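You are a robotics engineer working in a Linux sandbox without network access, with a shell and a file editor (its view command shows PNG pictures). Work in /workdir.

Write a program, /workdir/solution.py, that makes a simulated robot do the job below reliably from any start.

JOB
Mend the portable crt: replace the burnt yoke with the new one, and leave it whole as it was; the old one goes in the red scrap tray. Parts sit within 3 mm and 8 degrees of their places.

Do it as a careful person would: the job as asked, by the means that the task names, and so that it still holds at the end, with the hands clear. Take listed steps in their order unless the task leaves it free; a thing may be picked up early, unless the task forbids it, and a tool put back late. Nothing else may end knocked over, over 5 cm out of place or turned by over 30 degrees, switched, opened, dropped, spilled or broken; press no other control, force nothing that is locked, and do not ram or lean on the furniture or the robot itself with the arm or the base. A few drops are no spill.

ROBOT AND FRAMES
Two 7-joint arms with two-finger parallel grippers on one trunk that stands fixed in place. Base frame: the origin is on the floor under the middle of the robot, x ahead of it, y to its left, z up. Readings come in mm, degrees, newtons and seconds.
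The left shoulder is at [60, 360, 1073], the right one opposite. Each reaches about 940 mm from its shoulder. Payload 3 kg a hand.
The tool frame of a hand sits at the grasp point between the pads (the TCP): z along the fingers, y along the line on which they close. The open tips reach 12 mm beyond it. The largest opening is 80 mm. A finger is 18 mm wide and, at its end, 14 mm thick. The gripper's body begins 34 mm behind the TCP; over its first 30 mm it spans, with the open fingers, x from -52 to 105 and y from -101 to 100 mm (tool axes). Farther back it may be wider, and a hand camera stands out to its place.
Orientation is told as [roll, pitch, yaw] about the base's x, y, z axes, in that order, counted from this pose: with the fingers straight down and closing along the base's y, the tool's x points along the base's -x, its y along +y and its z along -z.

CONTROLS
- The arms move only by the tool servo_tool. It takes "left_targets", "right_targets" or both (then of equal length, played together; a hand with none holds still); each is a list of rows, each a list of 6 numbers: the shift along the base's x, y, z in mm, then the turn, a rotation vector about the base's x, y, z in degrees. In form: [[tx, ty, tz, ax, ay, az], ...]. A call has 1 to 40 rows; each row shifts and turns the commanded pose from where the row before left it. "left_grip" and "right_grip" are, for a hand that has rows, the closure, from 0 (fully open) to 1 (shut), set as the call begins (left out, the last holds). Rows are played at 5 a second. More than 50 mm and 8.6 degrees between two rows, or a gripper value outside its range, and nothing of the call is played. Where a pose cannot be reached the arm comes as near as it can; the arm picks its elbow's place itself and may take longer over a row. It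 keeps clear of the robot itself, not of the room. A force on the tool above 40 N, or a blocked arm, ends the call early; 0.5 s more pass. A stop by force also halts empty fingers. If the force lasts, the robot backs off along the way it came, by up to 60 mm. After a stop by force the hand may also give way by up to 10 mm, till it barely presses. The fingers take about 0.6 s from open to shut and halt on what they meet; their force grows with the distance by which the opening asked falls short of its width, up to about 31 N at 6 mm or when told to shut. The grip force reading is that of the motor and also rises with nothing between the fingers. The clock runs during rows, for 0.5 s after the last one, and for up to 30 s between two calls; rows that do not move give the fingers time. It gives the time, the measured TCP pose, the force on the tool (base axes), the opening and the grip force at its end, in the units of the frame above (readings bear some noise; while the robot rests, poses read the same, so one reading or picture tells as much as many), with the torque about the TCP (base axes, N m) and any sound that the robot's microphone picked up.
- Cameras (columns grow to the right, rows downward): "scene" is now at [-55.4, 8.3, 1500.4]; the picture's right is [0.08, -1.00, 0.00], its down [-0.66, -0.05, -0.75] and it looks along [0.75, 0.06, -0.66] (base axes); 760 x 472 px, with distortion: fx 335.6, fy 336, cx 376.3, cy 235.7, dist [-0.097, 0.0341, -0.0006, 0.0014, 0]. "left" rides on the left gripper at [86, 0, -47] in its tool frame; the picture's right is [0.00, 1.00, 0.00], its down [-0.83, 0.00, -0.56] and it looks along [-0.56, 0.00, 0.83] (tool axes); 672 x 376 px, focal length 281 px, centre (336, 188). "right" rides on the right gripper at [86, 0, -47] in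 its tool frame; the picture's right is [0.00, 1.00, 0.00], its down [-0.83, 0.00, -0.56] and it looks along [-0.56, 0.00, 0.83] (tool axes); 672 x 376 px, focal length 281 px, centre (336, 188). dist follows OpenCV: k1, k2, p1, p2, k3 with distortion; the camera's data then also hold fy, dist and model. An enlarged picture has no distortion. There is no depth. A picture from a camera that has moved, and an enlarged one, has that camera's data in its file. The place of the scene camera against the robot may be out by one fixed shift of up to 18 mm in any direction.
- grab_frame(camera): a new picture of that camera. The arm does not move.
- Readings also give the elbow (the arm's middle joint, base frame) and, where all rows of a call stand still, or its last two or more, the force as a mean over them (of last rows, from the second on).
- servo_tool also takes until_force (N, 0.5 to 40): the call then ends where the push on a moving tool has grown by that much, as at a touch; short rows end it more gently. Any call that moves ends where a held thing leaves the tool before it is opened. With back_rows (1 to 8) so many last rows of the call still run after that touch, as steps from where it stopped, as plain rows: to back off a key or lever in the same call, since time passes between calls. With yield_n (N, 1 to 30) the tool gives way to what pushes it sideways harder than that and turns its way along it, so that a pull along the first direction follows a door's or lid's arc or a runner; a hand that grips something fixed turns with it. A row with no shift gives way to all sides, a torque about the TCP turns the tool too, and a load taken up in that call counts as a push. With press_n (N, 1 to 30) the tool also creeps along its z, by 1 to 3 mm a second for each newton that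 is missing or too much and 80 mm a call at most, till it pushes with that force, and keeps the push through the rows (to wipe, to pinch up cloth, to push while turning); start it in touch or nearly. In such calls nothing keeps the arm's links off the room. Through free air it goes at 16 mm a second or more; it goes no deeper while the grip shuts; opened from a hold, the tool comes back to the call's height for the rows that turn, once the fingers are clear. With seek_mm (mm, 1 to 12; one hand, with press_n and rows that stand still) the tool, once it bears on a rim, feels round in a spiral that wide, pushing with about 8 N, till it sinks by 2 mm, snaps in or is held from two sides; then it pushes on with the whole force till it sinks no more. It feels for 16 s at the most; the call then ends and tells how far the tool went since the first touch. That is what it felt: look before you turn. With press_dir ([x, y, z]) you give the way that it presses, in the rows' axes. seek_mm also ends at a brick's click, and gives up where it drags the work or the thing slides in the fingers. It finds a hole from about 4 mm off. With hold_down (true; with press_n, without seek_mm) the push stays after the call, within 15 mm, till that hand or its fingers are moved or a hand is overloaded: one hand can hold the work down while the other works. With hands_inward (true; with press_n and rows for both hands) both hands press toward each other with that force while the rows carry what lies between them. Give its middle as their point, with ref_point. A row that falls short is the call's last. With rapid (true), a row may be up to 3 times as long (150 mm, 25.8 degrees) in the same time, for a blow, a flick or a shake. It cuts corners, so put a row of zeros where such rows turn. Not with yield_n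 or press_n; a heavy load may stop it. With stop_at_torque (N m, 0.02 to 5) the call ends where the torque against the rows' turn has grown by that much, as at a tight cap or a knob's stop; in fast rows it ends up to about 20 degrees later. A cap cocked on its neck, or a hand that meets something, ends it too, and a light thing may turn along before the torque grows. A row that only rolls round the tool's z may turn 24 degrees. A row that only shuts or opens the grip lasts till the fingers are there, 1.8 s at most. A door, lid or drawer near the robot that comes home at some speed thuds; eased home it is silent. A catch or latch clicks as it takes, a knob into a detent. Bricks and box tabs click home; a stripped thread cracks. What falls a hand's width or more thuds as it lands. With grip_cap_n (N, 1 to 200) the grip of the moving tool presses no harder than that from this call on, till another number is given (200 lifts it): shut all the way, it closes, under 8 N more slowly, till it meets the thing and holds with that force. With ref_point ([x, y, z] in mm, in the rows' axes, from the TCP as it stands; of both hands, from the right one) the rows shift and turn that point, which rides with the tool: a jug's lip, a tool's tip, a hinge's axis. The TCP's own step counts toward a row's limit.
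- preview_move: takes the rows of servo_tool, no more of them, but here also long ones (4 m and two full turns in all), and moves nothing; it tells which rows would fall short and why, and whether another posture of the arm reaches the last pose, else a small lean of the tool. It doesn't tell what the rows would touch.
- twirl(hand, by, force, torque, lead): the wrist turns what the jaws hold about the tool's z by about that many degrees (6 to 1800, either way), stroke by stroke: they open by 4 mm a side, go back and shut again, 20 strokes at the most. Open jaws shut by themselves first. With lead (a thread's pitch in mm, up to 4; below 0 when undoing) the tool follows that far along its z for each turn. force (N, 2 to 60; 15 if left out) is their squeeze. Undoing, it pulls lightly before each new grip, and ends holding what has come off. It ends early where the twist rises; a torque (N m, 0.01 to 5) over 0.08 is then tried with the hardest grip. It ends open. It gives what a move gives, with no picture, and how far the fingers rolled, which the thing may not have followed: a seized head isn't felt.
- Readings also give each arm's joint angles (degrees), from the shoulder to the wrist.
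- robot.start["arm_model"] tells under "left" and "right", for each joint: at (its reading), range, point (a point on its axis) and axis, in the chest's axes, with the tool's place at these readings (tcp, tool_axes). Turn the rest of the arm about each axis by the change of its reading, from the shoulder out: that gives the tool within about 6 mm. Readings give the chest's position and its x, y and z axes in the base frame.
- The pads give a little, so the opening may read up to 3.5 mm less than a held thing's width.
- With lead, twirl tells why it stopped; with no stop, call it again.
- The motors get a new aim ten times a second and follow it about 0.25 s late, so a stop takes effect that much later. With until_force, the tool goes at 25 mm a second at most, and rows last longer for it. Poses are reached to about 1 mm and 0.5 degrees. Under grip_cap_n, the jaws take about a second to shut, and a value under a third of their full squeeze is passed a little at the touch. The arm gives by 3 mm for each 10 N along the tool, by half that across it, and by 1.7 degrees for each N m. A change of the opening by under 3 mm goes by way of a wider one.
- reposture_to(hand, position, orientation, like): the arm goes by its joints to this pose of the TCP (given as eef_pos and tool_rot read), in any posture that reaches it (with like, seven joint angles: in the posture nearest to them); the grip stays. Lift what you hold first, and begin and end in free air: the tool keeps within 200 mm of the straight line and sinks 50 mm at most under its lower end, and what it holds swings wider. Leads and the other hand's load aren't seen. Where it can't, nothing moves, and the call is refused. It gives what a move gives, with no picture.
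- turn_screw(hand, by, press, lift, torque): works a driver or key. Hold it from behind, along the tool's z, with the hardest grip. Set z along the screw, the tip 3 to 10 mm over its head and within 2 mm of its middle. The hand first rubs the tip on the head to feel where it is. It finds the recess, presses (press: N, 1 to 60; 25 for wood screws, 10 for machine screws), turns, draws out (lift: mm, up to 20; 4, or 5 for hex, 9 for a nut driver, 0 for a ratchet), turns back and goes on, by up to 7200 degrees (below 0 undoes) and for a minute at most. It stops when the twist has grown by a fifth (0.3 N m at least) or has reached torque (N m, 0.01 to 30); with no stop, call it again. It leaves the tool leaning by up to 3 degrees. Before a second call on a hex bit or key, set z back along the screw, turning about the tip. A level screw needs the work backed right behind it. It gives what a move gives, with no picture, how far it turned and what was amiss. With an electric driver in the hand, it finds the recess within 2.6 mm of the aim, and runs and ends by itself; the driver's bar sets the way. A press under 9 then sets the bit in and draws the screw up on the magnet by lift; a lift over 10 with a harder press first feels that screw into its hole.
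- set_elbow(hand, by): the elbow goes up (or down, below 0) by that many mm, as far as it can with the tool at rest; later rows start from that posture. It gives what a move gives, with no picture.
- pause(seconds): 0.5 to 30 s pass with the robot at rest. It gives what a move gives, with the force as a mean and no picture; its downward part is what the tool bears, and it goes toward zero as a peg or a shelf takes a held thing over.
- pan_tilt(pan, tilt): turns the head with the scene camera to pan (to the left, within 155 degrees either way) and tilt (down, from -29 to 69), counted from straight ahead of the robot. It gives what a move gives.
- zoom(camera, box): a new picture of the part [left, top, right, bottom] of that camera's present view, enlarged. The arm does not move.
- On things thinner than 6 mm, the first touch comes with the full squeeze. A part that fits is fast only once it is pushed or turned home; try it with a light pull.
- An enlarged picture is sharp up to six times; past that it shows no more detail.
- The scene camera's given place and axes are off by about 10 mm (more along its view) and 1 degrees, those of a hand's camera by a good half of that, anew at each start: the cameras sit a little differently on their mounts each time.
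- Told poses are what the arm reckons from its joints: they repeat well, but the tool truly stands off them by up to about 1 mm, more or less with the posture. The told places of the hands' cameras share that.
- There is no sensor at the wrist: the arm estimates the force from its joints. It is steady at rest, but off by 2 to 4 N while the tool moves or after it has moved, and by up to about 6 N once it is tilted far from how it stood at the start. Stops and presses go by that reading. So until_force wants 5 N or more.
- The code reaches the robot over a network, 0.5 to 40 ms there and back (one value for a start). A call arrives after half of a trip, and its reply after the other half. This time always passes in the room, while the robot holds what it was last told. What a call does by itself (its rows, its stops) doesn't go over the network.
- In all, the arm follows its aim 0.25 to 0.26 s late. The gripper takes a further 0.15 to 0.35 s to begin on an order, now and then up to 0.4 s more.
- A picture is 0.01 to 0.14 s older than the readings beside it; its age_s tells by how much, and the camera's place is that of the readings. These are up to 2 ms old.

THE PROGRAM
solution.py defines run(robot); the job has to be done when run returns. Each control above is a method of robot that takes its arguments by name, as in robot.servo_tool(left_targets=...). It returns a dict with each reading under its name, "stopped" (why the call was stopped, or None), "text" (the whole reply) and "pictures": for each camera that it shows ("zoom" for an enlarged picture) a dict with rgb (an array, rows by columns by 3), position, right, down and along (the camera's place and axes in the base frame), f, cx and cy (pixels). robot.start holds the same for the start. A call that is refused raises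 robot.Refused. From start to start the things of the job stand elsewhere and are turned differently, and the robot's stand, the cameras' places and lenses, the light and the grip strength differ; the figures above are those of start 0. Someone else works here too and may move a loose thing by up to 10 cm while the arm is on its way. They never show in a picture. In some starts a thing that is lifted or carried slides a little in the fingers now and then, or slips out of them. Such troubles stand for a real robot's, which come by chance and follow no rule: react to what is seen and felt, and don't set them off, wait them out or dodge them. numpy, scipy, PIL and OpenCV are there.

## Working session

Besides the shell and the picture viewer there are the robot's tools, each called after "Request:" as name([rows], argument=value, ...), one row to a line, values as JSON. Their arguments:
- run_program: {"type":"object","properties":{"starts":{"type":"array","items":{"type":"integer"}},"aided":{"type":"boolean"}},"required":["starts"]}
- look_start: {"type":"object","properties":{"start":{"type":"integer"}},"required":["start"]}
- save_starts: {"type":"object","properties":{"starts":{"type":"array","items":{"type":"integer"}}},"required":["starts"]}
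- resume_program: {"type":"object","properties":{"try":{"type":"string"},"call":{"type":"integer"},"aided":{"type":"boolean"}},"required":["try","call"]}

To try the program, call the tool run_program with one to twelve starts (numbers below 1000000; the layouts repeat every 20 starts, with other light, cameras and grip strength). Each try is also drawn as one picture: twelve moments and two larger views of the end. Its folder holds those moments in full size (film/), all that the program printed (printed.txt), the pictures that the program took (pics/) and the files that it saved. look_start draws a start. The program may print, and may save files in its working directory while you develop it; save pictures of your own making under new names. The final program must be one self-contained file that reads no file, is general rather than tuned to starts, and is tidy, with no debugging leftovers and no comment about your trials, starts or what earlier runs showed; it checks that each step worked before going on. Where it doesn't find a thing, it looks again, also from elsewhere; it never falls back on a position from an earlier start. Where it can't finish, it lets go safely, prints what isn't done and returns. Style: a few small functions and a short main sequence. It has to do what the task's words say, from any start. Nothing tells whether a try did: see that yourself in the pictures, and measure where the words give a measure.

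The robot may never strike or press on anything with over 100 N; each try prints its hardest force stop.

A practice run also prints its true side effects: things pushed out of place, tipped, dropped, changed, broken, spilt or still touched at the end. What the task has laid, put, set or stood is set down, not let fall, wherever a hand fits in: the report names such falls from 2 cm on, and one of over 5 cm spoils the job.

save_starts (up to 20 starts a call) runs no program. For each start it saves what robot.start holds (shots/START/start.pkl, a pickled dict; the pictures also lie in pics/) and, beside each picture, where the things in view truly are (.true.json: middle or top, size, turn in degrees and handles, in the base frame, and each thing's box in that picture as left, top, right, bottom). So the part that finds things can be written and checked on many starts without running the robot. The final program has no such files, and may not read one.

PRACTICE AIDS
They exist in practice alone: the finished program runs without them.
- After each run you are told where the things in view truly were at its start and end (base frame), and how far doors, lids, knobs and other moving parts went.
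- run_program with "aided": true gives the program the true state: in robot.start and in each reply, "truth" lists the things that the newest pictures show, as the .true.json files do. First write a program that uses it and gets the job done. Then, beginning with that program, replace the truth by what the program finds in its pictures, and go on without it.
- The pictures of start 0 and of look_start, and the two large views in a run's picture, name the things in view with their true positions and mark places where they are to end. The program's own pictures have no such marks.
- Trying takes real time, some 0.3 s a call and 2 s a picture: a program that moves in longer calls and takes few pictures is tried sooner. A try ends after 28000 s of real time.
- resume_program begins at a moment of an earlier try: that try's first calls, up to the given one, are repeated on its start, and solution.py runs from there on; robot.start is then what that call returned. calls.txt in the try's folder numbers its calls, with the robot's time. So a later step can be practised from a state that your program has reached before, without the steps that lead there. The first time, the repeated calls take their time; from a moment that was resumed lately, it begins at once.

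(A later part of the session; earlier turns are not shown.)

Request:
run_program(starts=[100,101,102,103,104,105,106,107,108,109,110,111])

```text
start 100: the program ran to its end; ended at 1145 s after 504 calls; force stops 0; side effects: none; picture: runs/019_start100/film.png
truly, at the start (base frame, mm): new yoke middle [737.0, 272.0, 772.0], turned -34.0 degrees; yoke wedge middle [707.0, -156.0, 853.0], turned -120.0 degrees; yoke wedge middle [805.0, -100.0, 853.0], turned 0.0 degrees; yoke wedge middle [707.0, -44.0, 853.0], turned 120.0 degrees; yellow magnet ring middle [736.0, -100.0, 927.0], turned -90.0 degrees; purple magnet ring middle [736.0, -100.0, 937.0], turned -90.0 degrees; white magnet ring middle [736.0, -100.0, 947.0], turned -90.0 degrees; neck clamp middle [740.0, -106.0, 917.0], turned -90.0 degrees; socket board middle [740.0, -100.0, 979.0], turned -90.0 degrees; burnt yoke middle [740.0, -100.0, 884.0], turned -90.0 degrees; scrap top [791.0, -376.0, 744.0], turned -92.0 degrees
truly, at the end (base frame, mm): new yoke middle [740.0, -100.0, 884.0], turned -91.0 degrees; yoke wedge middle [706.0, -156.0, 853.0], turned -120.0 degrees; yoke wedge middle [806.0, -100.0, 853.0], turned 0.0 degrees; yoke wedge middle [707.0, -44.0, 853.0], turned 119.0 degrees; yellow magnet ring middle [737.0, -100.0, 927.0], turned -92.0 degrees; purple magnet ring middle [736.0, -100.0, 937.0], turned -90.0 degrees; white magnet ring middle [736.0, -100.0, 947.0], turned -90.0 degrees; neck clamp middle [740.0, -106.0, 917.0], turned -90.0 degrees; socket board middle [740.0, -100.0, 979.0], turned -90.0 degrees; burnt yoke middle [790.0, -377.0, 771.0], turned -131.0 degrees; scrap top [791.0, -376.0, 744.0], turned -92.0 degrees
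The yoke is replaced and the tube is whole again.

start 101: the program ran to its end; ended at 1371 s after 618 calls; force stops 0; side effects: none; picture: runs/019_start101/film.png
truly, at the start (base frame, mm): new yoke middle [506.0, 246.0, 771.0], turned -8.0 degrees; yoke wedge middle [557.0, -106.0, 853.0], turned -120.0 degrees; yoke wedge middle [655.0, -50.0, 853.0], turned 0.0 degrees; yoke wedge middle [557.0, 6.0, 853.0], turned 120.0 degrees; yellow magnet ring middle [586.0, -50.0, 927.0], turned -90.0 degrees; purple magnet ring middle [586.0, -50.0, 937.0], turned -90.0 degrees; white magnet ring middle [586.0, -50.0, 947.0], turned -90.0 degrees; neck clamp middle [590.0, -56.0, 917.0], turned -90.0 degrees; socket board middle [590.0, -50.0, 979.0], turned -90.0 degrees; burnt yoke middle [590.0, -50.0, 884.0], turned -90.0 degrees; scrap top [605.0, -322.0, 744.0], turned -96.0 degrees
truly, at the end (base frame, mm): new yoke middle [590.0, -51.0, 884.0], turned -90.0 degrees; yoke wedge middle [557.0, -107.0, 853.0], turned -119.0 degrees; yoke wedge middle [655.0, -49.0, 853.0], turned 0.0 degrees; yoke wedge middle [557.0, 7.0, 853.0], turned 121.0 degrees; yellow magnet ring middle [586.0, -51.0, 927.0], turned -90.0 degrees; purple magnet ring middle [586.0, -51.0, 937.0], turned -91.0 degrees; white magnet ring middle [586.0, -51.0, 947.0], turned -90.0 degrees; neck clamp middle [590.0, -56.0, 917.0], turned -91.0 degrees; socket board middle [590.0, -50.0, 979.0], turned -90.0 degrees; burnt yoke middle [604.0, -321.0, 771.0], turned -126.0 degrees; scrap top [605.0, -322.0, 744.0], turned -96.0 degrees; red scrap tray middle [605.0, -322.0, 756.0], turned -96.0 degrees
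The yoke is replaced and the tube is whole again.

start 102: the program ran to its end; ended at 1188 s after 522 calls; force stops 0; side effects: none; picture: runs/019_start102/film.png
truly, at the start (base frame, mm): new yoke middle [508.0, 379.0, 773.0], turned -136.0 degrees; yoke wedge middle [507.0, -6.0, 853.0], turned -120.0 degrees; yoke wedge middle [605.0, 50.0, 853.0], turned 0.0 degrees; yoke wedge middle [507.0, 106.0, 853.0], turned 120.0 degrees; yellow magnet ring middle [536.0, 50.0, 927.0], turned -90.0 degrees; purple magnet ring middle [536.0, 50.0, 937.0], turned -90.0 degrees; white magnet ring middle [536.0, 50.0, 947.0], turned -90.0 degrees; neck clamp middle [540.0, 44.0, 917.0], turned -90.0 degrees; socket board middle [540.0, 50.0, 979.0], turned -90.0 degrees; burnt yoke middle [540.0, 50.0, 884.0], turned -90.0 degrees; scrap top [545.0, -256.0, 744.0], turned -61.0 degrees; red scrap tray middle [545.0, -256.0, 756.0], turned -61.0 degrees
truly, at the end (base frame, mm): new yoke middle [540.0, 50.0, 884.0], turned -90.0 degrees; yoke wedge middle [508.0, -6.0, 853.0], turned -121.0 degrees; yoke wedge middle [606.0, 50.0, 853.0], turned 1.0 degrees; yoke wedge middle [507.0, 107.0, 853.0], turned 121.0 degrees; yellow magnet ring middle [537.0, 50.0, 927.0], turned -91.0 degrees; purple magnet ring middle [537.0, 49.0, 937.0], turned -92.0 degrees; white magnet ring middle [537.0, 50.0, 947.0], turned -90.0 degrees; neck clamp middle [540.0, 44.0, 917.0], turned -91.0 degrees; socket board middle [540.0, 50.0, 979.0], turned -90.0 degrees; burnt yoke middle [544.0, -255.0, 771.0], turned -133.0 degrees; scrap top [545.0, -256.0, 744.0], turned -61.0 degrees; yoke board middle [524.0, 315.0, 743.0], turned -79.0 degrees;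 red scrap tray middle [545.0, -256.0, 756.0], turned -61.0 degrees
The yoke is replaced and the tube is whole again.

start 103: the program ran to its end; ended at 1181 s after 521 calls; force stops 0; side effects: none; picture: runs/019_start103/film.png
truly, at the start (base frame, mm): new yoke middle [609.0, 205.0, 772.0], turned -157.0 degrees; yoke wedge middle [607.0, -106.0, 853.0], turned -120.0 degrees; yoke wedge middle [705.0, -50.0, 853.0], turned 0.0 degrees; yoke wedge middle [607.0, 6.0, 853.0], turned 120.0 degrees; yellow magnet ring middle [636.0, -50.0, 927.0], turned -90.0 degrees; purple magnet ring middle [636.0, -50.0, 937.0], turned -90.0 degrees; white magnet ring middle [636.0, -50.0, 947.0], turned -90.0 degrees; neck clamp middle [640.0, -56.0, 917.0], turned -90.0 degrees; socket board middle [640.0, -50.0, 979.0], turned -90.0 degrees; burnt yoke middle [640.0, -50.0, 884.0], turned -90.0 degrees; scrap top [704.0, -349.0, 744.0], turned -60.0 degrees
truly, at the end (base frame, mm): new yoke middle [640.0, -50.0, 884.0], turned -90.0 degrees; yoke wedge middle [609.0, -106.0, 853.0], turned -119.0 degrees; yoke wedge middle [706.0, -51.0, 853.0], turned -1.0 degrees; yoke wedge middle [607.0, 7.0, 853.0], turned 119.0 degrees; yellow magnet ring middle [637.0, -50.0, 927.0], turned -90.0 degrees; purple magnet ring middle [636.0, -50.0, 937.0], turned -90.0 degrees; white magnet ring middle [636.0, -51.0, 947.0], turned -90.0 degrees; neck clamp middle [640.0, -56.0, 917.0], turned -89.0 degrees; socket board middle [640.0, -50.0, 979.0], turned -90.0 degrees; burnt yoke middle [703.0, -350.0, 771.0], turned -129.0 degrees; scrap top [704.0, -349.0, 744.0], turned -60.0 degrees
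The yoke is replaced and the tube is whole again.

start 104: the program ran to its end; ended at 1160 s after 502 calls; force stops 0; side effects: none; picture: runs/019_start104/film.png
truly, at the start (base frame, mm): new yoke middle [617.0, 354.0, 772.0], turned -108.0 degrees; yoke wedge middle [557.0, -56.0, 853.0], turned -120.0 degrees; yoke wedge middle [655.0, 0.0, 853.0], turned 0.0 degrees; yoke wedge middle [557.0, 56.0, 853.0], turned 120.0 degrees; yellow magnet ring middle [586.0, 0.0, 927.0], turned -90.0 degrees; purple magnet ring middle [586.0, 0.0, 937.0], turned -90.0 degrees; white magnet ring middle [586.0, 0.0, 947.0], turned -90.0 degrees; neck clamp middle [590.0, -6.0, 917.0], turned -90.0 degrees; socket board middle [590.0, 0.0, 979.0], turned -90.0 degrees; burnt yoke middle [590.0, 0.0, 884.0], turned -90.0 degrees; scrap top [631.0, -273.0, 744.0], turned -88.0 degrees; portable tube middle [590.0, 0.0, 862.0], turned -90.0 degrees
truly, at the end (base frame, mm): new yoke middle [590.0, 0.0, 884.0], turned -90.0 degrees; yoke wedge middle [557.0, -56.0, 853.0], turned -120.0 degrees; yoke wedge middle [655.0, 1.0, 853.0], turned 1.0 degrees; yoke wedge middle [558.0, 57.0, 853.0], turned 120.0 degrees; yellow magnet ring middle [586.0, 0.0, 927.0], turned -90.0 degrees; purple magnet ring middle [586.0, 0.0, 937.0], turned -90.0 degrees; white magnet ring middle [587.0, 0.0, 947.0], turned -90.0 degrees; neck clamp middle [590.0, -6.0, 917.0], turned -90.0 degrees; socket board middle [590.0, 0.0, 979.0], turned -90.0 degrees; burnt yoke middle [632.0, -273.0, 771.0], turned -136.0 degrees; scrap top [631.0, -273.0, 744.0], turned -88.0 degrees; yoke board middle [585.0, 275.0, 743.0], turned -108.0 degrees
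The yoke is replaced and the tube is whole again.

start 105: the program ran to its end; ended at 1230 s after 538 calls; force stops 0; side effects: none; picture: runs/019_start105/film.png
truly, at the start (base frame, mm): new yoke middle [666.0, 283.0, 772.0], turned -13.0 degrees; yoke wedge middle [557.0, -106.0, 853.0], turned -120.0 degrees; yoke wedge middle [655.0, -50.0, 853.0], turned 0.0 degrees; yoke wedge middle [557.0, 6.0, 853.0], turned 120.0 degrees; yellow magnet ring middle [586.0, -50.0, 927.0], turned -90.0 degrees; purple magnet ring middle [586.0, -50.0, 937.0], turned -90.0 degrees; white magnet ring middle [586.0, -50.0, 947.0], turned -90.0 degrees; neck clamp middle [590.0, -56.0, 917.0], turned -90.0 degrees; socket board middle [590.0, -50.0, 979.0], turned -90.0 degrees; burnt yoke middle [590.0, -50.0, 884.0], turned -90.0 degrees; scrap top [613.0, -340.0, 744.0], turned -114.0 degrees; red scrap tray middle [613.0, -340.0, 756.0], turned -114.0 degrees; yoke board middle [614.0, 216.0, 743.0], turned -96.0 degrees; portable tube middle [590.0, -50.0, 862.0], turned -90.0 degrees; tube leaflet middle [901.0, 305.0, 873.0], turned -106.0 degrees
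truly, at the end (base frame, mm): new yoke middle [590.0, -50.0, 884.0], turned -89.0 degrees; yoke wedge middle [557.0, -106.0, 853.0], turned -120.0 degrees; yoke wedge middle [656.0, -49.0, 853.0], turned -1.0 degrees; yoke wedge middle [558.0, 6.0, 853.0], turned 119.0 degrees; yellow magnet ring middle [587.0, -50.0, 927.0], turned -90.0 degrees; purple magnet ring middle [586.0, -50.0, 937.0], turned -89.0 degrees; white magnet ring middle [586.0, -49.0, 947.0], turned -90.0 degrees; neck clamp middle [590.0, -56.0, 917.0], turned -90.0 degrees; socket board middle [590.0, -50.0, 979.0], turned -90.0 degrees; burnt yoke middle [612.0, -339.0, 771.0], turned -128.0 degrees; scrap top [613.0, -340.0, 744.0], turned -114.0 degrees; red scrap tray middle [613.0, -340.0, 756.0], turned -114.0 degrees
Trying again: the fingers shut to 59.0 mm, which is not the new yoke.
The yoke is replaced and the tube is whole again.

start 106: the program ran to its end; ended at 1176 s after 508 calls; force stops 0; side effects: none; picture: runs/019_start106/film.png
truly, at the start (base frame, mm): new yoke middle [669.0, 410.0, 772.0], turned -119.0 degrees; yoke wedge middle [657.0, -56.0, 853.0], turned -120.0 degrees; yoke wedge middle [755.0, 0.0, 853.0], turned 0.0 degrees; yoke wedge middle [657.0, 56.0, 853.0], turned 120.0 degrees; yellow magnet ring middle [686.0, 0.0, 927.0], turned -90.0 degrees; purple magnet ring middle [686.0, 0.0, 937.0], turned -90.0 degrees; white magnet ring middle [686.0, 0.0, 947.0], turned -90.0 degrees; neck clamp middle [690.0, -6.0, 917.0], turned -90.0 degrees; socket board middle [690.0, 0.0, 979.0], turned -90.0 degrees; burnt yoke middle [690.0, 0.0, 884.0], turned -90.0 degrees; scrap top [717.0, -332.0, 744.0], turned -91.0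 degrees
truly, at the end (base frame, mm): new yoke middle [690.0, 0.0, 884.0], turned -90.0 degrees; yoke wedge middle [657.0, -56.0, 853.0], turned -120.0 degrees; yoke wedge middle [756.0, -1.0, 853.0], turned 0.0 degrees; yoke wedge middle [657.0, 56.0, 853.0], turned 120.0 degrees; yellow magnet ring middle [687.0, -1.0, 927.0], turned -90.0 degrees; purple magnet ring middle [687.0, -1.0, 937.0], turned -89.0 degrees; white magnet ring middle [686.0, 0.0, 947.0], turned -90.0 degrees; neck clamp middle [690.0, -6.0, 917.0], turned -90.0 degrees; socket board middle [690.0, 0.0, 979.0], turned -90.0 degrees; burnt yoke middle [717.0, -333.0, 771.0], turned -127.0 degrees; scrap top [717.0, -332.0, 744.0], turned -91.0 degrees
The yoke is replaced and the tube is whole again.

start 107: the program ran to its end; ended at 48 s after 15 calls; force stops 0; side effects: none; picture: runs/019_start107/film.png
truly, at the start (base frame, mm): new yoke middle [657.0, 343.0, 773.0], turned 148.0 degrees; yoke wedge middle [607.0, -6.0, 853.0], turned -120.0 degrees; yoke wedge middle [705.0, 50.0, 853.0], turned 0.0 degrees; yoke wedge middle [607.0, 106.0, 853.0], turned 120.0 degrees; yellow magnet ring middle [636.0, 50.0, 927.0], turned -90.0 degrees; purple magnet ring middle [636.0, 50.0, 937.0], turned -90.0 degrees; white magnet ring middle [636.0, 50.0, 947.0], turned -90.0 degrees; neck clamp middle [640.0, 44.0, 917.0], turned -90.0 degrees; socket board middle [640.0, 50.0, 979.0], turned -90.0 degrees; burnt yoke middle [640.0, 50.0, 884.0], turned -90.0 degrees; scrap top [625.0, -265.0, 744.0], turned -71.0 degrees
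truly, at the end (base frame, mm): new yoke middle [657.0, 343.0, 773.0], turned 148.0 degrees; yoke wedge middle [607.0, -6.0, 853.0], turned -120.0 degrees; yoke wedge middle [705.0, 50.0, 853.0], turned 0.0 degrees; yoke wedge middle [607.0, 106.0, 853.0], turned 120.0 degrees; yellow magnet ring middle [636.0, 50.0, 927.0], turned -90.0 degrees; purple magnet ring middle [636.0, 50.0, 937.0], turned -90.0 degrees; white magnet ring middle [636.0, 50.0, 947.0], turned -90.0 degrees; neck clamp middle [640.0, 44.0, 917.0], turned -90.0 degrees; socket board middle [640.0, 50.0, 979.0], turned -90.0 degrees; burnt yoke middle [640.0, 50.0, 884.0], turned -90.0 degrees; scrap top [625.0, -265.0, 744.0], turned -71.0 degrees
Stopped: the left hand was held up: out of reach. Not done: find the tube and the new yoke; take off the socket board; take off the white ring; take off the purple ring; take off the yellow ring; take off the clamp; draw back the wedge at -60 degrees; draw back the wedge at 180 degrees; draw back the wedge at 60 degrees; scrap the burnt yoke; fit the new yoke; push in the wedge at -60 degrees; push in the wedge at 180 degrees; push in the wedge at 60 degrees; put back the clamp; put back the yellow ring; put back the purple ring; put back the white ring; put back the socket board.

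start 108: the program ran to its end; ended at 1174 s after 520 calls; force stops 0; side effects: none; picture: runs/019_start108/film.png
truly, at the start (base frame, mm): new yoke middle [539.0, 271.0, 773.0], turned -9.0 degrees; yoke wedge middle [557.0, -106.0, 853.0], turned -120.0 degrees; yoke wedge middle [655.0, -50.0, 853.0], turned 0.0 degrees; yoke wedge middle [557.0, 6.0, 853.0], turned 120.0 degrees; yellow magnet ring middle [586.0, -50.0, 927.0], turned -90.0 degrees; purple magnet ring middle [586.0, -50.0, 937.0], turned -90.0 degrees; white magnet ring middle [586.0, -50.0, 947.0], turned -90.0 degrees; neck clamp middle [590.0, -56.0, 917.0], turned -90.0 degrees; socket board middle [590.0, -50.0, 979.0], turned -90.0 degrees; burnt yoke middle [590.0, -50.0, 884.0], turned -90.0 degrees; scrap top [624.0, -351.0, 744.0], turned -58.0 degrees; red scrap tray middle [624.0, -351.0, 756.0], turned -58.0 degrees; portable tube middle [590.0, -50.0, 862.0], turned -90.0 degrees; yoke board middle [567.0, 225.0, 743.0], turned -78.0 degrees
truly, at the end (base frame, mm): new yoke middle [590.0, -50.0, 884.0], turned -88.0 degrees; yoke wedge middle [556.0, -106.0, 853.0], turned -120.0 degrees; yoke wedge middle [655.0, -50.0, 853.0], turned 1.0 degrees; yoke wedge middle [558.0, 6.0, 853.0], turned 121.0 degrees; yellow magnet ring middle [587.0, -50.0, 927.0], turned -90.0 degrees; purple magnet ring middle [587.0, -51.0, 937.0], turned -90.0 degrees; white magnet ring middle [587.0, -50.0, 947.0], turned -90.0 degrees; neck clamp middle [590.0, -56.0, 917.0], turned -90.0 degrees; socket board middle [590.0, -50.0, 979.0], turned -90.0 degrees; burnt yoke middle [624.0, -351.0, 771.0], turned -130.0 degrees; scrap top [624.0, -351.0, 744.0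], turned -58.0 degrees; red scrap tray middle [624.0, -351.0, 756.0], turned -58.0 degrees
The yoke is replaced and the tube is whole again.

start 109: the program ran to its end; ended at 1164 s after 511 calls; force stops 0; side effects: none; picture: runs/019_start109/film.png
truly, at the start (base frame, mm): new yoke middle [612.0, 226.0, 773.0], turned -107.0 degrees; yoke wedge middle [607.0, -56.0, 853.0], turned -120.0 degrees; yoke wedge middle [705.0, 0.0, 853.0], turned 0.0 degrees; yoke wedge middle [607.0, 56.0, 853.0], turned 120.0 degrees; yellow magnet ring middle [636.0, 0.0, 927.0], turned -90.0 degrees; purple magnet ring middle [636.0, 0.0, 937.0], turned -90.0 degrees; white magnet ring middle [636.0, 0.0, 947.0], turned -90.0 degrees; neck clamp middle [640.0, -6.0, 917.0], turned -90.0 degrees; socket board middle [640.0, 0.0, 979.0], turned -90.0 degrees; burnt yoke middle [640.0, 0.0, 884.0], turned -90.0 degrees; scrap top [653.0, -307.0, 744.0], turned -116.0 degrees; portable tube middle [640.0, 0.0, 862.0], turned -90.0 degrees; yoke board middle [668.0, 257.0, 743.0], turned -91.0 degrees
truly, at the end (base frame, mm): new yoke middle [641.0, 0.0, 884.0], turned -89.0 degrees; yoke wedge middle [609.0, -57.0, 853.0], turned -120.0 degrees; yoke wedge middle [706.0, 1.0, 853.0], turned 0.0 degrees; yoke wedge middle [608.0, 56.0, 853.0], turned 119.0 degrees; yellow magnet ring middle [637.0, 0.0, 927.0], turned -90.0 degrees; purple magnet ring middle [637.0, 0.0, 937.0], turned -90.0 degrees; white magnet ring middle [637.0, 0.0, 947.0], turned -90.0 degrees; neck clamp middle [640.0, -6.0, 917.0], turned -90.0 degrees; socket board middle [640.0, 0.0, 979.0], turned -90.0 degrees; burnt yoke middle [651.0, -308.0, 771.0], turned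 -125.0 degrees; scrap top [653.0, -307.0, 744.0], turned -116.0 degrees
Trying again: the purple ring slipped out of the fingers.
The yoke is replaced and the tube is whole again.

start 110: the program ran to its end; ended at 1223 s after 555 calls; force stops 0; side effects: none; picture: runs/019_start110/film.png
truly, at the start (base frame, mm): new yoke middle [570.0, 290.0, 772.0], turned 70.0 degrees; yoke wedge middle [557.0, -56.0, 853.0], turned -120.0 degrees; yoke wedge middle [655.0, 0.0, 853.0], turned 0.0 degrees; yoke wedge middle [557.0, 56.0, 853.0], turned 120.0 degrees; yellow magnet ring middle [586.0, 0.0, 927.0], turned -90.0 degrees; purple magnet ring middle [586.0, 0.0, 937.0], turned -90.0 degrees; white magnet ring middle [586.0, 0.0, 947.0], turned -90.0 degrees; neck clamp middle [590.0, -6.0, 917.0], turned -90.0 degrees; socket board middle [590.0, 0.0, 979.0], turned -90.0 degrees; burnt yoke middle [590.0, 0.0, 884.0], turned -90.0 degrees; scrap top [644.0, -304.0, 744.0], turned -95.0 degrees
truly, at the end (base frame, mm): new yoke middle [590.0, 0.0, 884.0], turned -89.0 degrees; yoke wedge middle [557.0, -57.0, 853.0], turned -120.0 degrees; yoke wedge middle [655.0, 0.0, 853.0], turned 0.0 degrees; yoke wedge middle [557.0, 56.0, 853.0], turned 121.0 degrees; yellow magnet ring middle [587.0, -1.0, 927.0], turned -90.0 degrees; purple magnet ring middle [586.0, 0.0, 937.0], turned -92.0 degrees; white magnet ring middle [587.0, 0.0, 947.0], turned -91.0 degrees; neck clamp middle [590.0, -6.0, 917.0], turned -90.0 degrees; socket board middle [590.0, 0.0, 979.0], turned -90.0 degrees; burnt yoke middle [644.0, -307.0, 771.0], turned -140.0 degrees; scrap top [644.0, -304.0, 744.0], turned -95.0 degrees
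The yoke is replaced and the tube is whole again.

start 111: the program ran to its end; ended at 843 s after 313 calls; force stops 0; side effects: none; picture: runs/019_start111/film.png
truly, at the start (base frame, mm): new yoke middle [744.0, 358.0, 771.0], turned 64.0 degrees; yoke wedge middle [657.0, -56.0, 853.0], turned -120.0 degrees; yoke wedge middle [755.0, 0.0, 853.0], turned 0.0 degrees; yoke wedge middle [657.0, 56.0, 853.0], turned 120.0 degrees; yellow magnet ring middle [686.0, 0.0, 927.0], turned -90.0 degrees; purple magnet ring middle [686.0, 0.0, 937.0], turned -90.0 degrees; white magnet ring middle [686.0, 0.0, 947.0], turned -90.0 degrees; neck clamp middle [690.0, -6.0, 917.0], turned -90.0 degrees; socket board middle [690.0, 0.0, 979.0], turned -90.0 degrees; burnt yoke middle [690.0, 0.0, 884.0], turned -90.0 degrees; scrap top [725.0, -327.0, 744.0], turned -53.0 degrees
truly, at the end (base frame, mm): new yoke middle [558.0, 343.0, 776.0], turned 68.0 degrees; yoke wedge middle [652.0, -64.0, 850.0], turned -121.0 degrees; yoke wedge middle [764.0, 1.0, 850.0], turned 1.0 degrees; yoke wedge middle [653.0, 64.0, 850.0], turned 120.0 degrees; yellow magnet ring middle [752.0, 536.0, 745.0], turned -36.0 degrees; purple magnet ring middle [573.0, 557.0, 745.0], turned -27.0 degrees; white magnet ring middle [672.0, 557.0, 745.0], turned -32.0 degrees; neck clamp middle [536.0, 235.0, 745.0], turned -69.0 degrees; socket board middle [553.0, 429.0, 754.0], turned -29.0 degrees; burnt yoke middle [725.0, -327.0, 771.0], turned -127.0 degrees; scrap top [725.0, -327.0, 744.0], turned -53.0 degrees
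Trying again: the new yoke slipped out of the fingers.
Stopped: the new yoke is nowhere to be seen. Not done: fit the new yoke; push in the wedge at -60 degrees; push in the wedge at 180 degrees; push in the wedge at 60 degrees; put back the clamp; put back the yellow ring; put back the purple ring; put back the white ring; put back the socket board.
```

```bash
cd /workdir; cut -c1-420 runs/019_start107/calls.txt; ls runs/019_start107/pics; ls runs/019_start111/pics | grep png | tail -40; tail -60 runs/019_start111/calls.txt | cut -c1-200
```

```text
1 4.7 s servo_tool
2 4.8 s zoom
3 9.3 s servo_tool
4 10.1 s reposture_to
5 14.7 s servo_tool
6 14.7 s zoom
7 19.2 s servo_tool
8 20.0 s reposture_to
9 24.9 s servo_tool
10 25.0 s grab_frame
11 32.5 s servo_tool
12 32.5 s grab_frame
13 42.0 s servo_tool
14 47.4 s servo_tool
15 48.1 s reposture_to
000_left.json
000_left.png
000_right.json
000_right.png
000_scene.json
000_scene.png
002_zoom.json
002_zoom.png
008_zoom.json
008_zoom.png
013_left.json
013_left.png
016_left.json
016_left.png
085_zoom.png
109_zoom.png
115_left.png
119_zoom.png
139_zoom.png
145_left.png
148_zoom.png
169_zoom.png
175_left.png
179_zoom.png
199_zoom.png
203_zoom.png
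204_zoom.png
216_zoom.png
217_zoom.png
219_zoom.png
220_zoom.png
233_zoom.png
234_zoom.png
239_zoom.png
240_zoom.png
252_zoom.png
253_zoom.png
259_right.png
262_zoom.png
281_zoom.png
284_right.png
292_left.png
295_zoom.png
314_zoom.png
319_left.png
323_zoom.png
338_left.png
342_zoom.png
344_left.png
346_left.png
349_left.png
351_left.png
354_left.png
356_left.png
254 600.9 s servo_tool
255 600.9 s zoom
256 604.6 s preview_move
257 606.0 s servo_tool
258 610.7 s servo_tool
259 613.0 s servo_tool
260 614.0 s servo_tool
261 615.7 s servo_tool
262 617.4 s servo_tool
263 619.3 s servo_tool
264 620.2 s servo_tool
265 620.2 s preview_move
266 624.7 s servo_tool
267 627.2 s servo_tool
268 629.5 s servo_tool
269 631.2 s servo_tool
270 632.1 s servo_tool
271 633.7 s servo_tool
272 636.4 s servo_tool
273 636.4 s zoom
274 645.8 s servo_tool
275 646.8 s reposture_to
276 651.2 s servo_tool
277 653.1 s servo_tool
278 653.1 s grab_frame
279 655.8 s servo_tool
280 659.2 s servo_tool
281 659.2 s zoom
282 663.1 s preview_move
283 664.4 s servo_tool
284 666.0 s servo_tool
285 667.9 s servo_tool
286 668.8 s servo_tool
287 670.5 s servo_tool
288 672.4 s servo_tool
289 674.3 s servo_tool
290 675.2 s servo_tool
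291 680.4 s servo_tool
292 681.5 s servo_tool
293 688.0 s servo_tool
294 688.8 s reposture_to
295 693.1 s servo_tool
296 693.1 s grab_frame
297 695.7 s servo_tool
298 699.2 s servo_tool
299 699.2 s zoom
300 706.3 s servo_tool
301 706.3 s grab_frame
302 729.9 s servo_tool
303 729.9 s grab_frame
304 751.0 s servo_tool
305 751.1 s grab_frame
306 773.3 s servo_tool
307 773.3 s grab_frame
308 796.2 s servo_tool
309 796.2 s grab_frame
310 817.5 s servo_tool
311 817.5 s grab_frame
312 841.9 s servo_tool
313 842.7 s reposture_to
```

View /workdir/runs/019_start111/film.png

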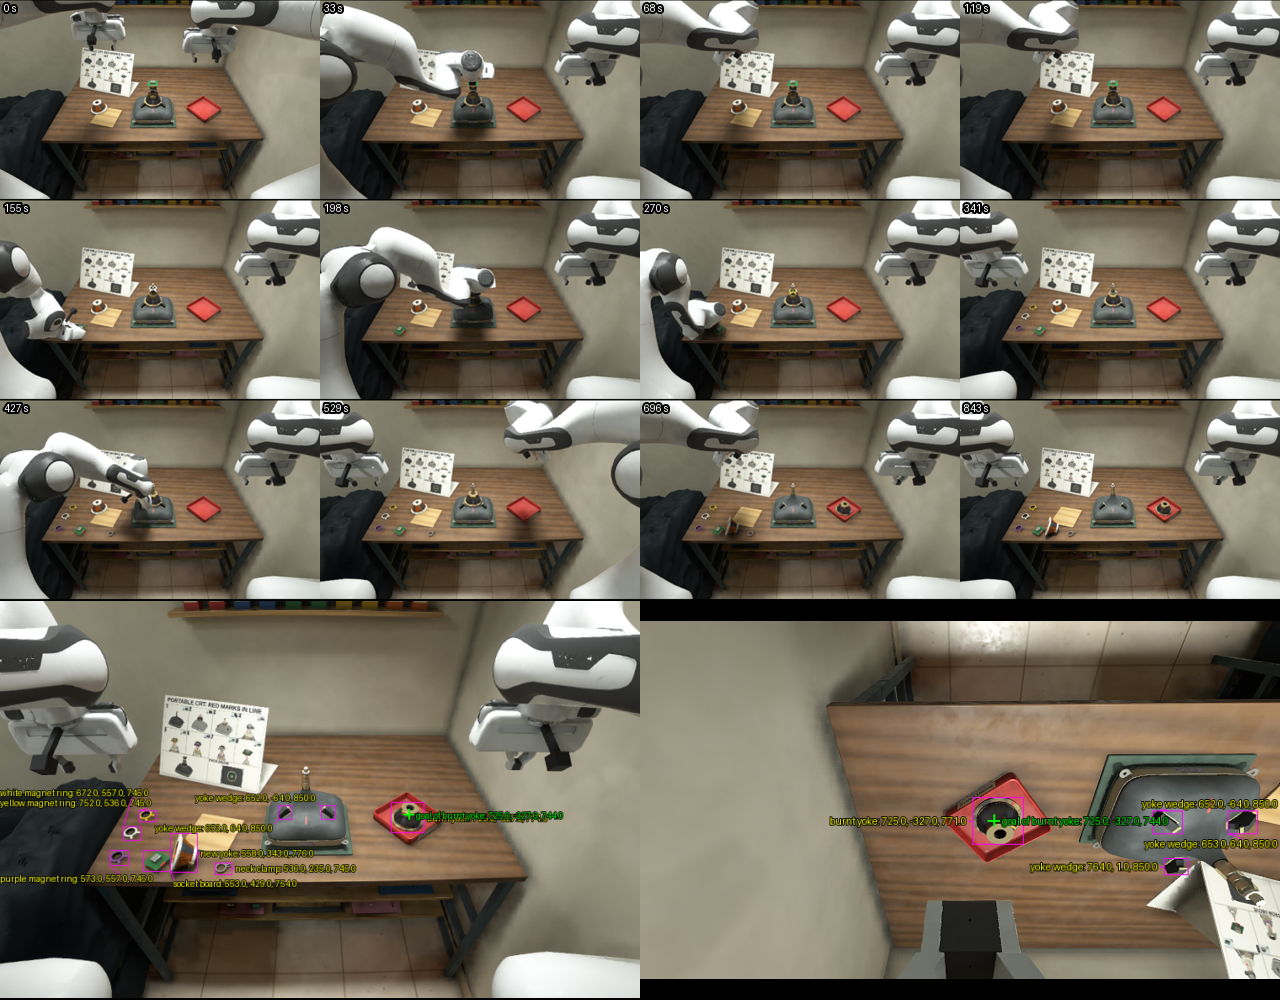

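```bash
cd /workdir; python3 - <<'E'
import cv2,numpy as np
fs=['runs/019_start107/pics/013_left.png','runs/019_start107/pics/016_left.png','runs/019_start107/pics/008_zoom.png','runs/019_start111/pics/338_left.png','runs/019_start111/pics/344_left.png','runs/019_start111/pics/323_zoom.png']
ims=[]
for f in fs:
    im=cv2.imread(f); s=min(672/im.shape[1],376/im.shape[0]); im=cv2.resize(im,None,fx=s,fy=s); o=np.zeros((376,672,3),np.uint8); o[:im.shape[0],:im.shape[1]]=im; ims.append(o)
cv2.imwrite('tmp/m.png',np.vstack([np.hstack(ims[i:i+2]) for i in (0,2,4)]))
E
cat dev.py; cat drop.py; cat drops.py
```

```text
# ======== dev logging
import pickle, time, traceback, sys
np.set_printoptions(suppress=True,linewidth=200,precision=1)
LOG=open('log.txt','w'); PICS=[]; ST={'truth':{},'t':0,'n':0}
def log(*a): print(f"[{ST['n']} {ST['t']:.0f}]",*a,file=LOG,flush=True)
def six(T): return np.r_[T[:3,3],Rotation.from_matrix(T[:3,:3]).as_euler('xyz',degrees=True)].round(1)
def true_pose(name,near):
    key={'clamp':'neck clamp'}.get(name,name.replace(' ring',' magnet ring')); key='yoke wedge' if 'wedge' in name else key
    L=ST['truth'].get(key)
    if not L: return None
    t=min(L,key=lambda t:norm(t['centre']-near[:3,3]))
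    if 'wedge' in name: return pose(*t['centre'],t['yaw']),t['tilt']
    return pose(*t['centre'],t['yaw']-90)@(pose(-4,0,-5) if 'ring' in name else pose(0,-5.5,-5) if 'clamp' in name else pose(z=-27) if 'yoke' in name else pose(z=-14.5)),t['tilt']
def err(name,T):
    r=true_pose(name,T)
    return '' if r is None else f"ERR {(T[:3,3]-r[0][:3,3])} yaw {wrap(yaw_of(T)-yaw_of(r[0])):.1f} truetilt {r[1]}"
class Spy:
    def __init__(s,r): s.r=r; s.start=r.start; s.Refused=r.Refused
    def __getattr__(s,name):
        f=getattr(s.r,name)
        def g(**kw):
            ST['n']+=1
            try: o=f(**kw)
            except Exception as e: log('REFUSED',name,e); raise
            ST['t']=o.get('time',ST['t']); T={}
            for t in o.get('truth',[]): T.setdefault(t['name'],[]).append(t)
            ST['truth'].update(T)
            ex=[l[:230] for l in o['text'].split('\n') if not l.startswith(('time','left_','right_','chest','head pan','left joints allow','right joints allow'))]
            who=[fr.name for fr in traceback.extract_stack()[:-1] if fr.name not in('play','move','w','view','look')][-2:]
            if name in('servo_tool','reposture_to','set_elbow'):
                sd=kw.get('hand') or ('left' if 'left_targets' in kw else 'right')
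                e=np.array(o[sd+'_eef_pos'])-ST['goal'][:3,3] if 'goal' in ST else ''
                log('  ','/'.join(who),sd[0],len(kw.get(sd+'_targets',[])),np.array(o[sd+'_eef_pos']),np.round(o[sd+'_tool_rot']).astype(int),'e',e,'g',o[sd+'_finger_gap'],'F',np.array(o[sd+'_wrist_force']),'q',np.round(o[sd+'_joint angles']).astype(int),*ex)
            elif name=='preview_move':
                if 'short' in o['text']: log('   preview',*ex)
            elif 'pictures' in o and o['pictures']:
                p=list(o['pictures'].values())[0]; h=ST['bench'].hand; b=ST['bench']
                PICS.append(dict(n=ST['n'],tag=who,pic={k:v for k,v in p.items() if k!='rgb'},name=name,side=h.side,H=h.T,gap=h.gap,mount=h.mount,truth=o.get('truth'),tube=b.tube,table=b.table,parts={q.name:q.T for q in b.parts}))
            return o
        return g
def spy(owner,name,after=None,before=None):
    f=owner[name] if isinstance(owner,dict) else getattr(owner,name)
    def w(*a,**k):
        if before: before(*a,**k)
        r=f(*a,**k)
        if after: after(r,*a,**k)
        return r
    owner.__setitem__(name,w) if isinstance(owner,dict) else setattr(owner,name,w)
G=globals()
spy(Bench,'__init__',lambda r,b,*a: ST.update(bench=b))
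spy(Hand,'move',lambda *a,**k: ST.pop('goal',0),lambda h,*g,**k: ST.update(goal=g[-1]))
spy(G,'match',lambda r,*a: ST.update(score=round(float(r[0]),2)))
spy(Bench,'is_part',lambda r,b,v,p,s,T: log(' see',p.name,r,'score %.2f'%s,[round(float(colour_share(v,p.shape,T,c)),2) for c in p.shape.spots],six(T),err(p.name,T)))
spy(Bench,'measure_tube',lambda r,b: log(' tube',ST['score'],six(b.tube@pose(z=222))))
spy(Bench,'measure_grip',lambda r,b: log(' grip',ST['score'],'change',six(inv(ST['was'])@b.hand.part.T),err(b.hand.part.name,b.hand.part.T)),lambda b: ST.update(was=b.hand.part.T))
spy(Bench,'survey',lambda r,b: log(' survey',{k:six(v[1]) if k=='tray' else v[0].points.min(0) for k,v in b.fixtures.items() if k in('tray','leaflet')},int((b.bare[:,2]>45).sum())))
spy(Hand,'correct_mount',lambda r,h,*a: log(' mount',h.side,ST['score'],h.mount[:3,3],(turn_between(np.eye(4),h.mount)*100).round()))
spy(G,'bring',None,lambda b,h,p,*a: log('=== bring',p.name))
spy(G,'shift_wedge',lambda r,b,w,*o: log(' wedge ok',ST['score'],six(inv(b.home(w))@w.T),err(w.name,w.T)),lambda b,p,*a: log('=== wedge',p.name))
spy(G,'slide',None,lambda b,w,g: log(' wedge',ST['score'],six(inv(b.home(w))@w.T),err(w.name,w.T)))
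spy(G,'get_to_know',lambda r,b: log(' tube',six(b.tube),err('burnt yoke',b.burnt.T)))
_print=print
def print(*a,**k):
    if 'file' not in k: log('!!!',*a); a=(f"[{ST['n']}]",str(a[0])[:150])
    _print(*a,**k)
_run=run
def run(robot):
    t=time.time(); c=time.process_time()
    try: _run(Spy(robot))
    except Exception: log(traceback.format_exc()); _print(traceback.format_exc()[-700:])
    _print('real %.0f cpu %.0f'%(time.time()-t,time.process_time()-c))
    pickle.dump(PICS,open('views.pkl','wb')); LOG.close()

# ======== dev: let parts go in mid-carry to test the recovery
RNG=np.random.default_rng(int(time.time()*1000)%2**31)
_play=Hand.play; DROPPED=set()
def play(h,rows,**o):
    names=[fr.name for fr in traceback.extract_stack()]
    b=ST['bench']
    if h.part and 'travel' in names and 'wedge' not in h.part.name and (h.part.name,'mount' in names) not in DROPPED and len(rows)>8 and not is_upright(h.grip):
        DROPPED.add((h.part.name,'mount' in names))
        if RNG.random()<P_DROP:
            xy=h.T[:2,3]+np.cumsum(np.array(rows)[:,:2],axis=0); near=np.flatnonzero(norm(xy-b.tube[:2,3],axis=1)<NEAR)
            k=max(0,int(RNG.choice(near if len(near) else len(rows)))-2); p=h.part
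            if k: _play(h,rows[:k])
            h.read(h.robot.servo_tool(**{h.side+'_targets':(rows[k:]+STILL*5)[:5],h.side+'_grip':1-(h.gap+10)/80}))
            log('!!! DROP',p.name,xy[min(k+2,len(xy)-1)]-b.tube[:2,3])
            return _play(h,STILL*4,**{h.side+'_grip':1})
    return _play(h,rows,**o)
Hand.play=play
P_DROP,NEAR=0.45,230
# list how dropped parts came to lie: python3 drops.py RUN...
import sys,re
from replay import *
ims=[]
for run in sys.argv[1:]:
    V=load(run); L=open(f'runs/{run}/log.txt').read().split('\n')
    for i,l in enumerate(L):
        m=re.match(r'\[(\d+) \d+\] !!! Trying again: the (.*) slipped',l)
        if not m: continue
        n,name=int(m[1]),m[2]; d=next((x[x.index('DROP')+5+len(name):] for x in L[i-4:i] if 'DROP' in x),'natural')
        key={'clamp':'neck clamp'}.get(name,name.replace(' ring',' magnet ring'))
        vs=[(v,t) for v in V if v['n']>n for t in v['truth'] or [] if t['name']==key]
        if not vs: print(run,n,name,d,'never seen'); continue
        v,t=vs[0]; c=np.array(t['centre'],float)
        print(run,n,name,d,'->',(c-v['tube'][:3,3]).round(),'yaw',t['yaw'],'tilt',t['tilt'],'view',v['n'])
        w=view(v); u=w.project(c); im=cv2.getRectSubPix(cv2.imread(v['file']),(150,150),tuple(map(float,u))); im=cv2.resize(((im/255)**.7*255).astype(np.uint8),(240,240),interpolation=cv2.INTER_CUBIC); cv2.putText(im,f'{run[9:]}:{n} {name}',(2,12),0,.42,(0,255,255)); ims.append(im)
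mont(ims,6)
```

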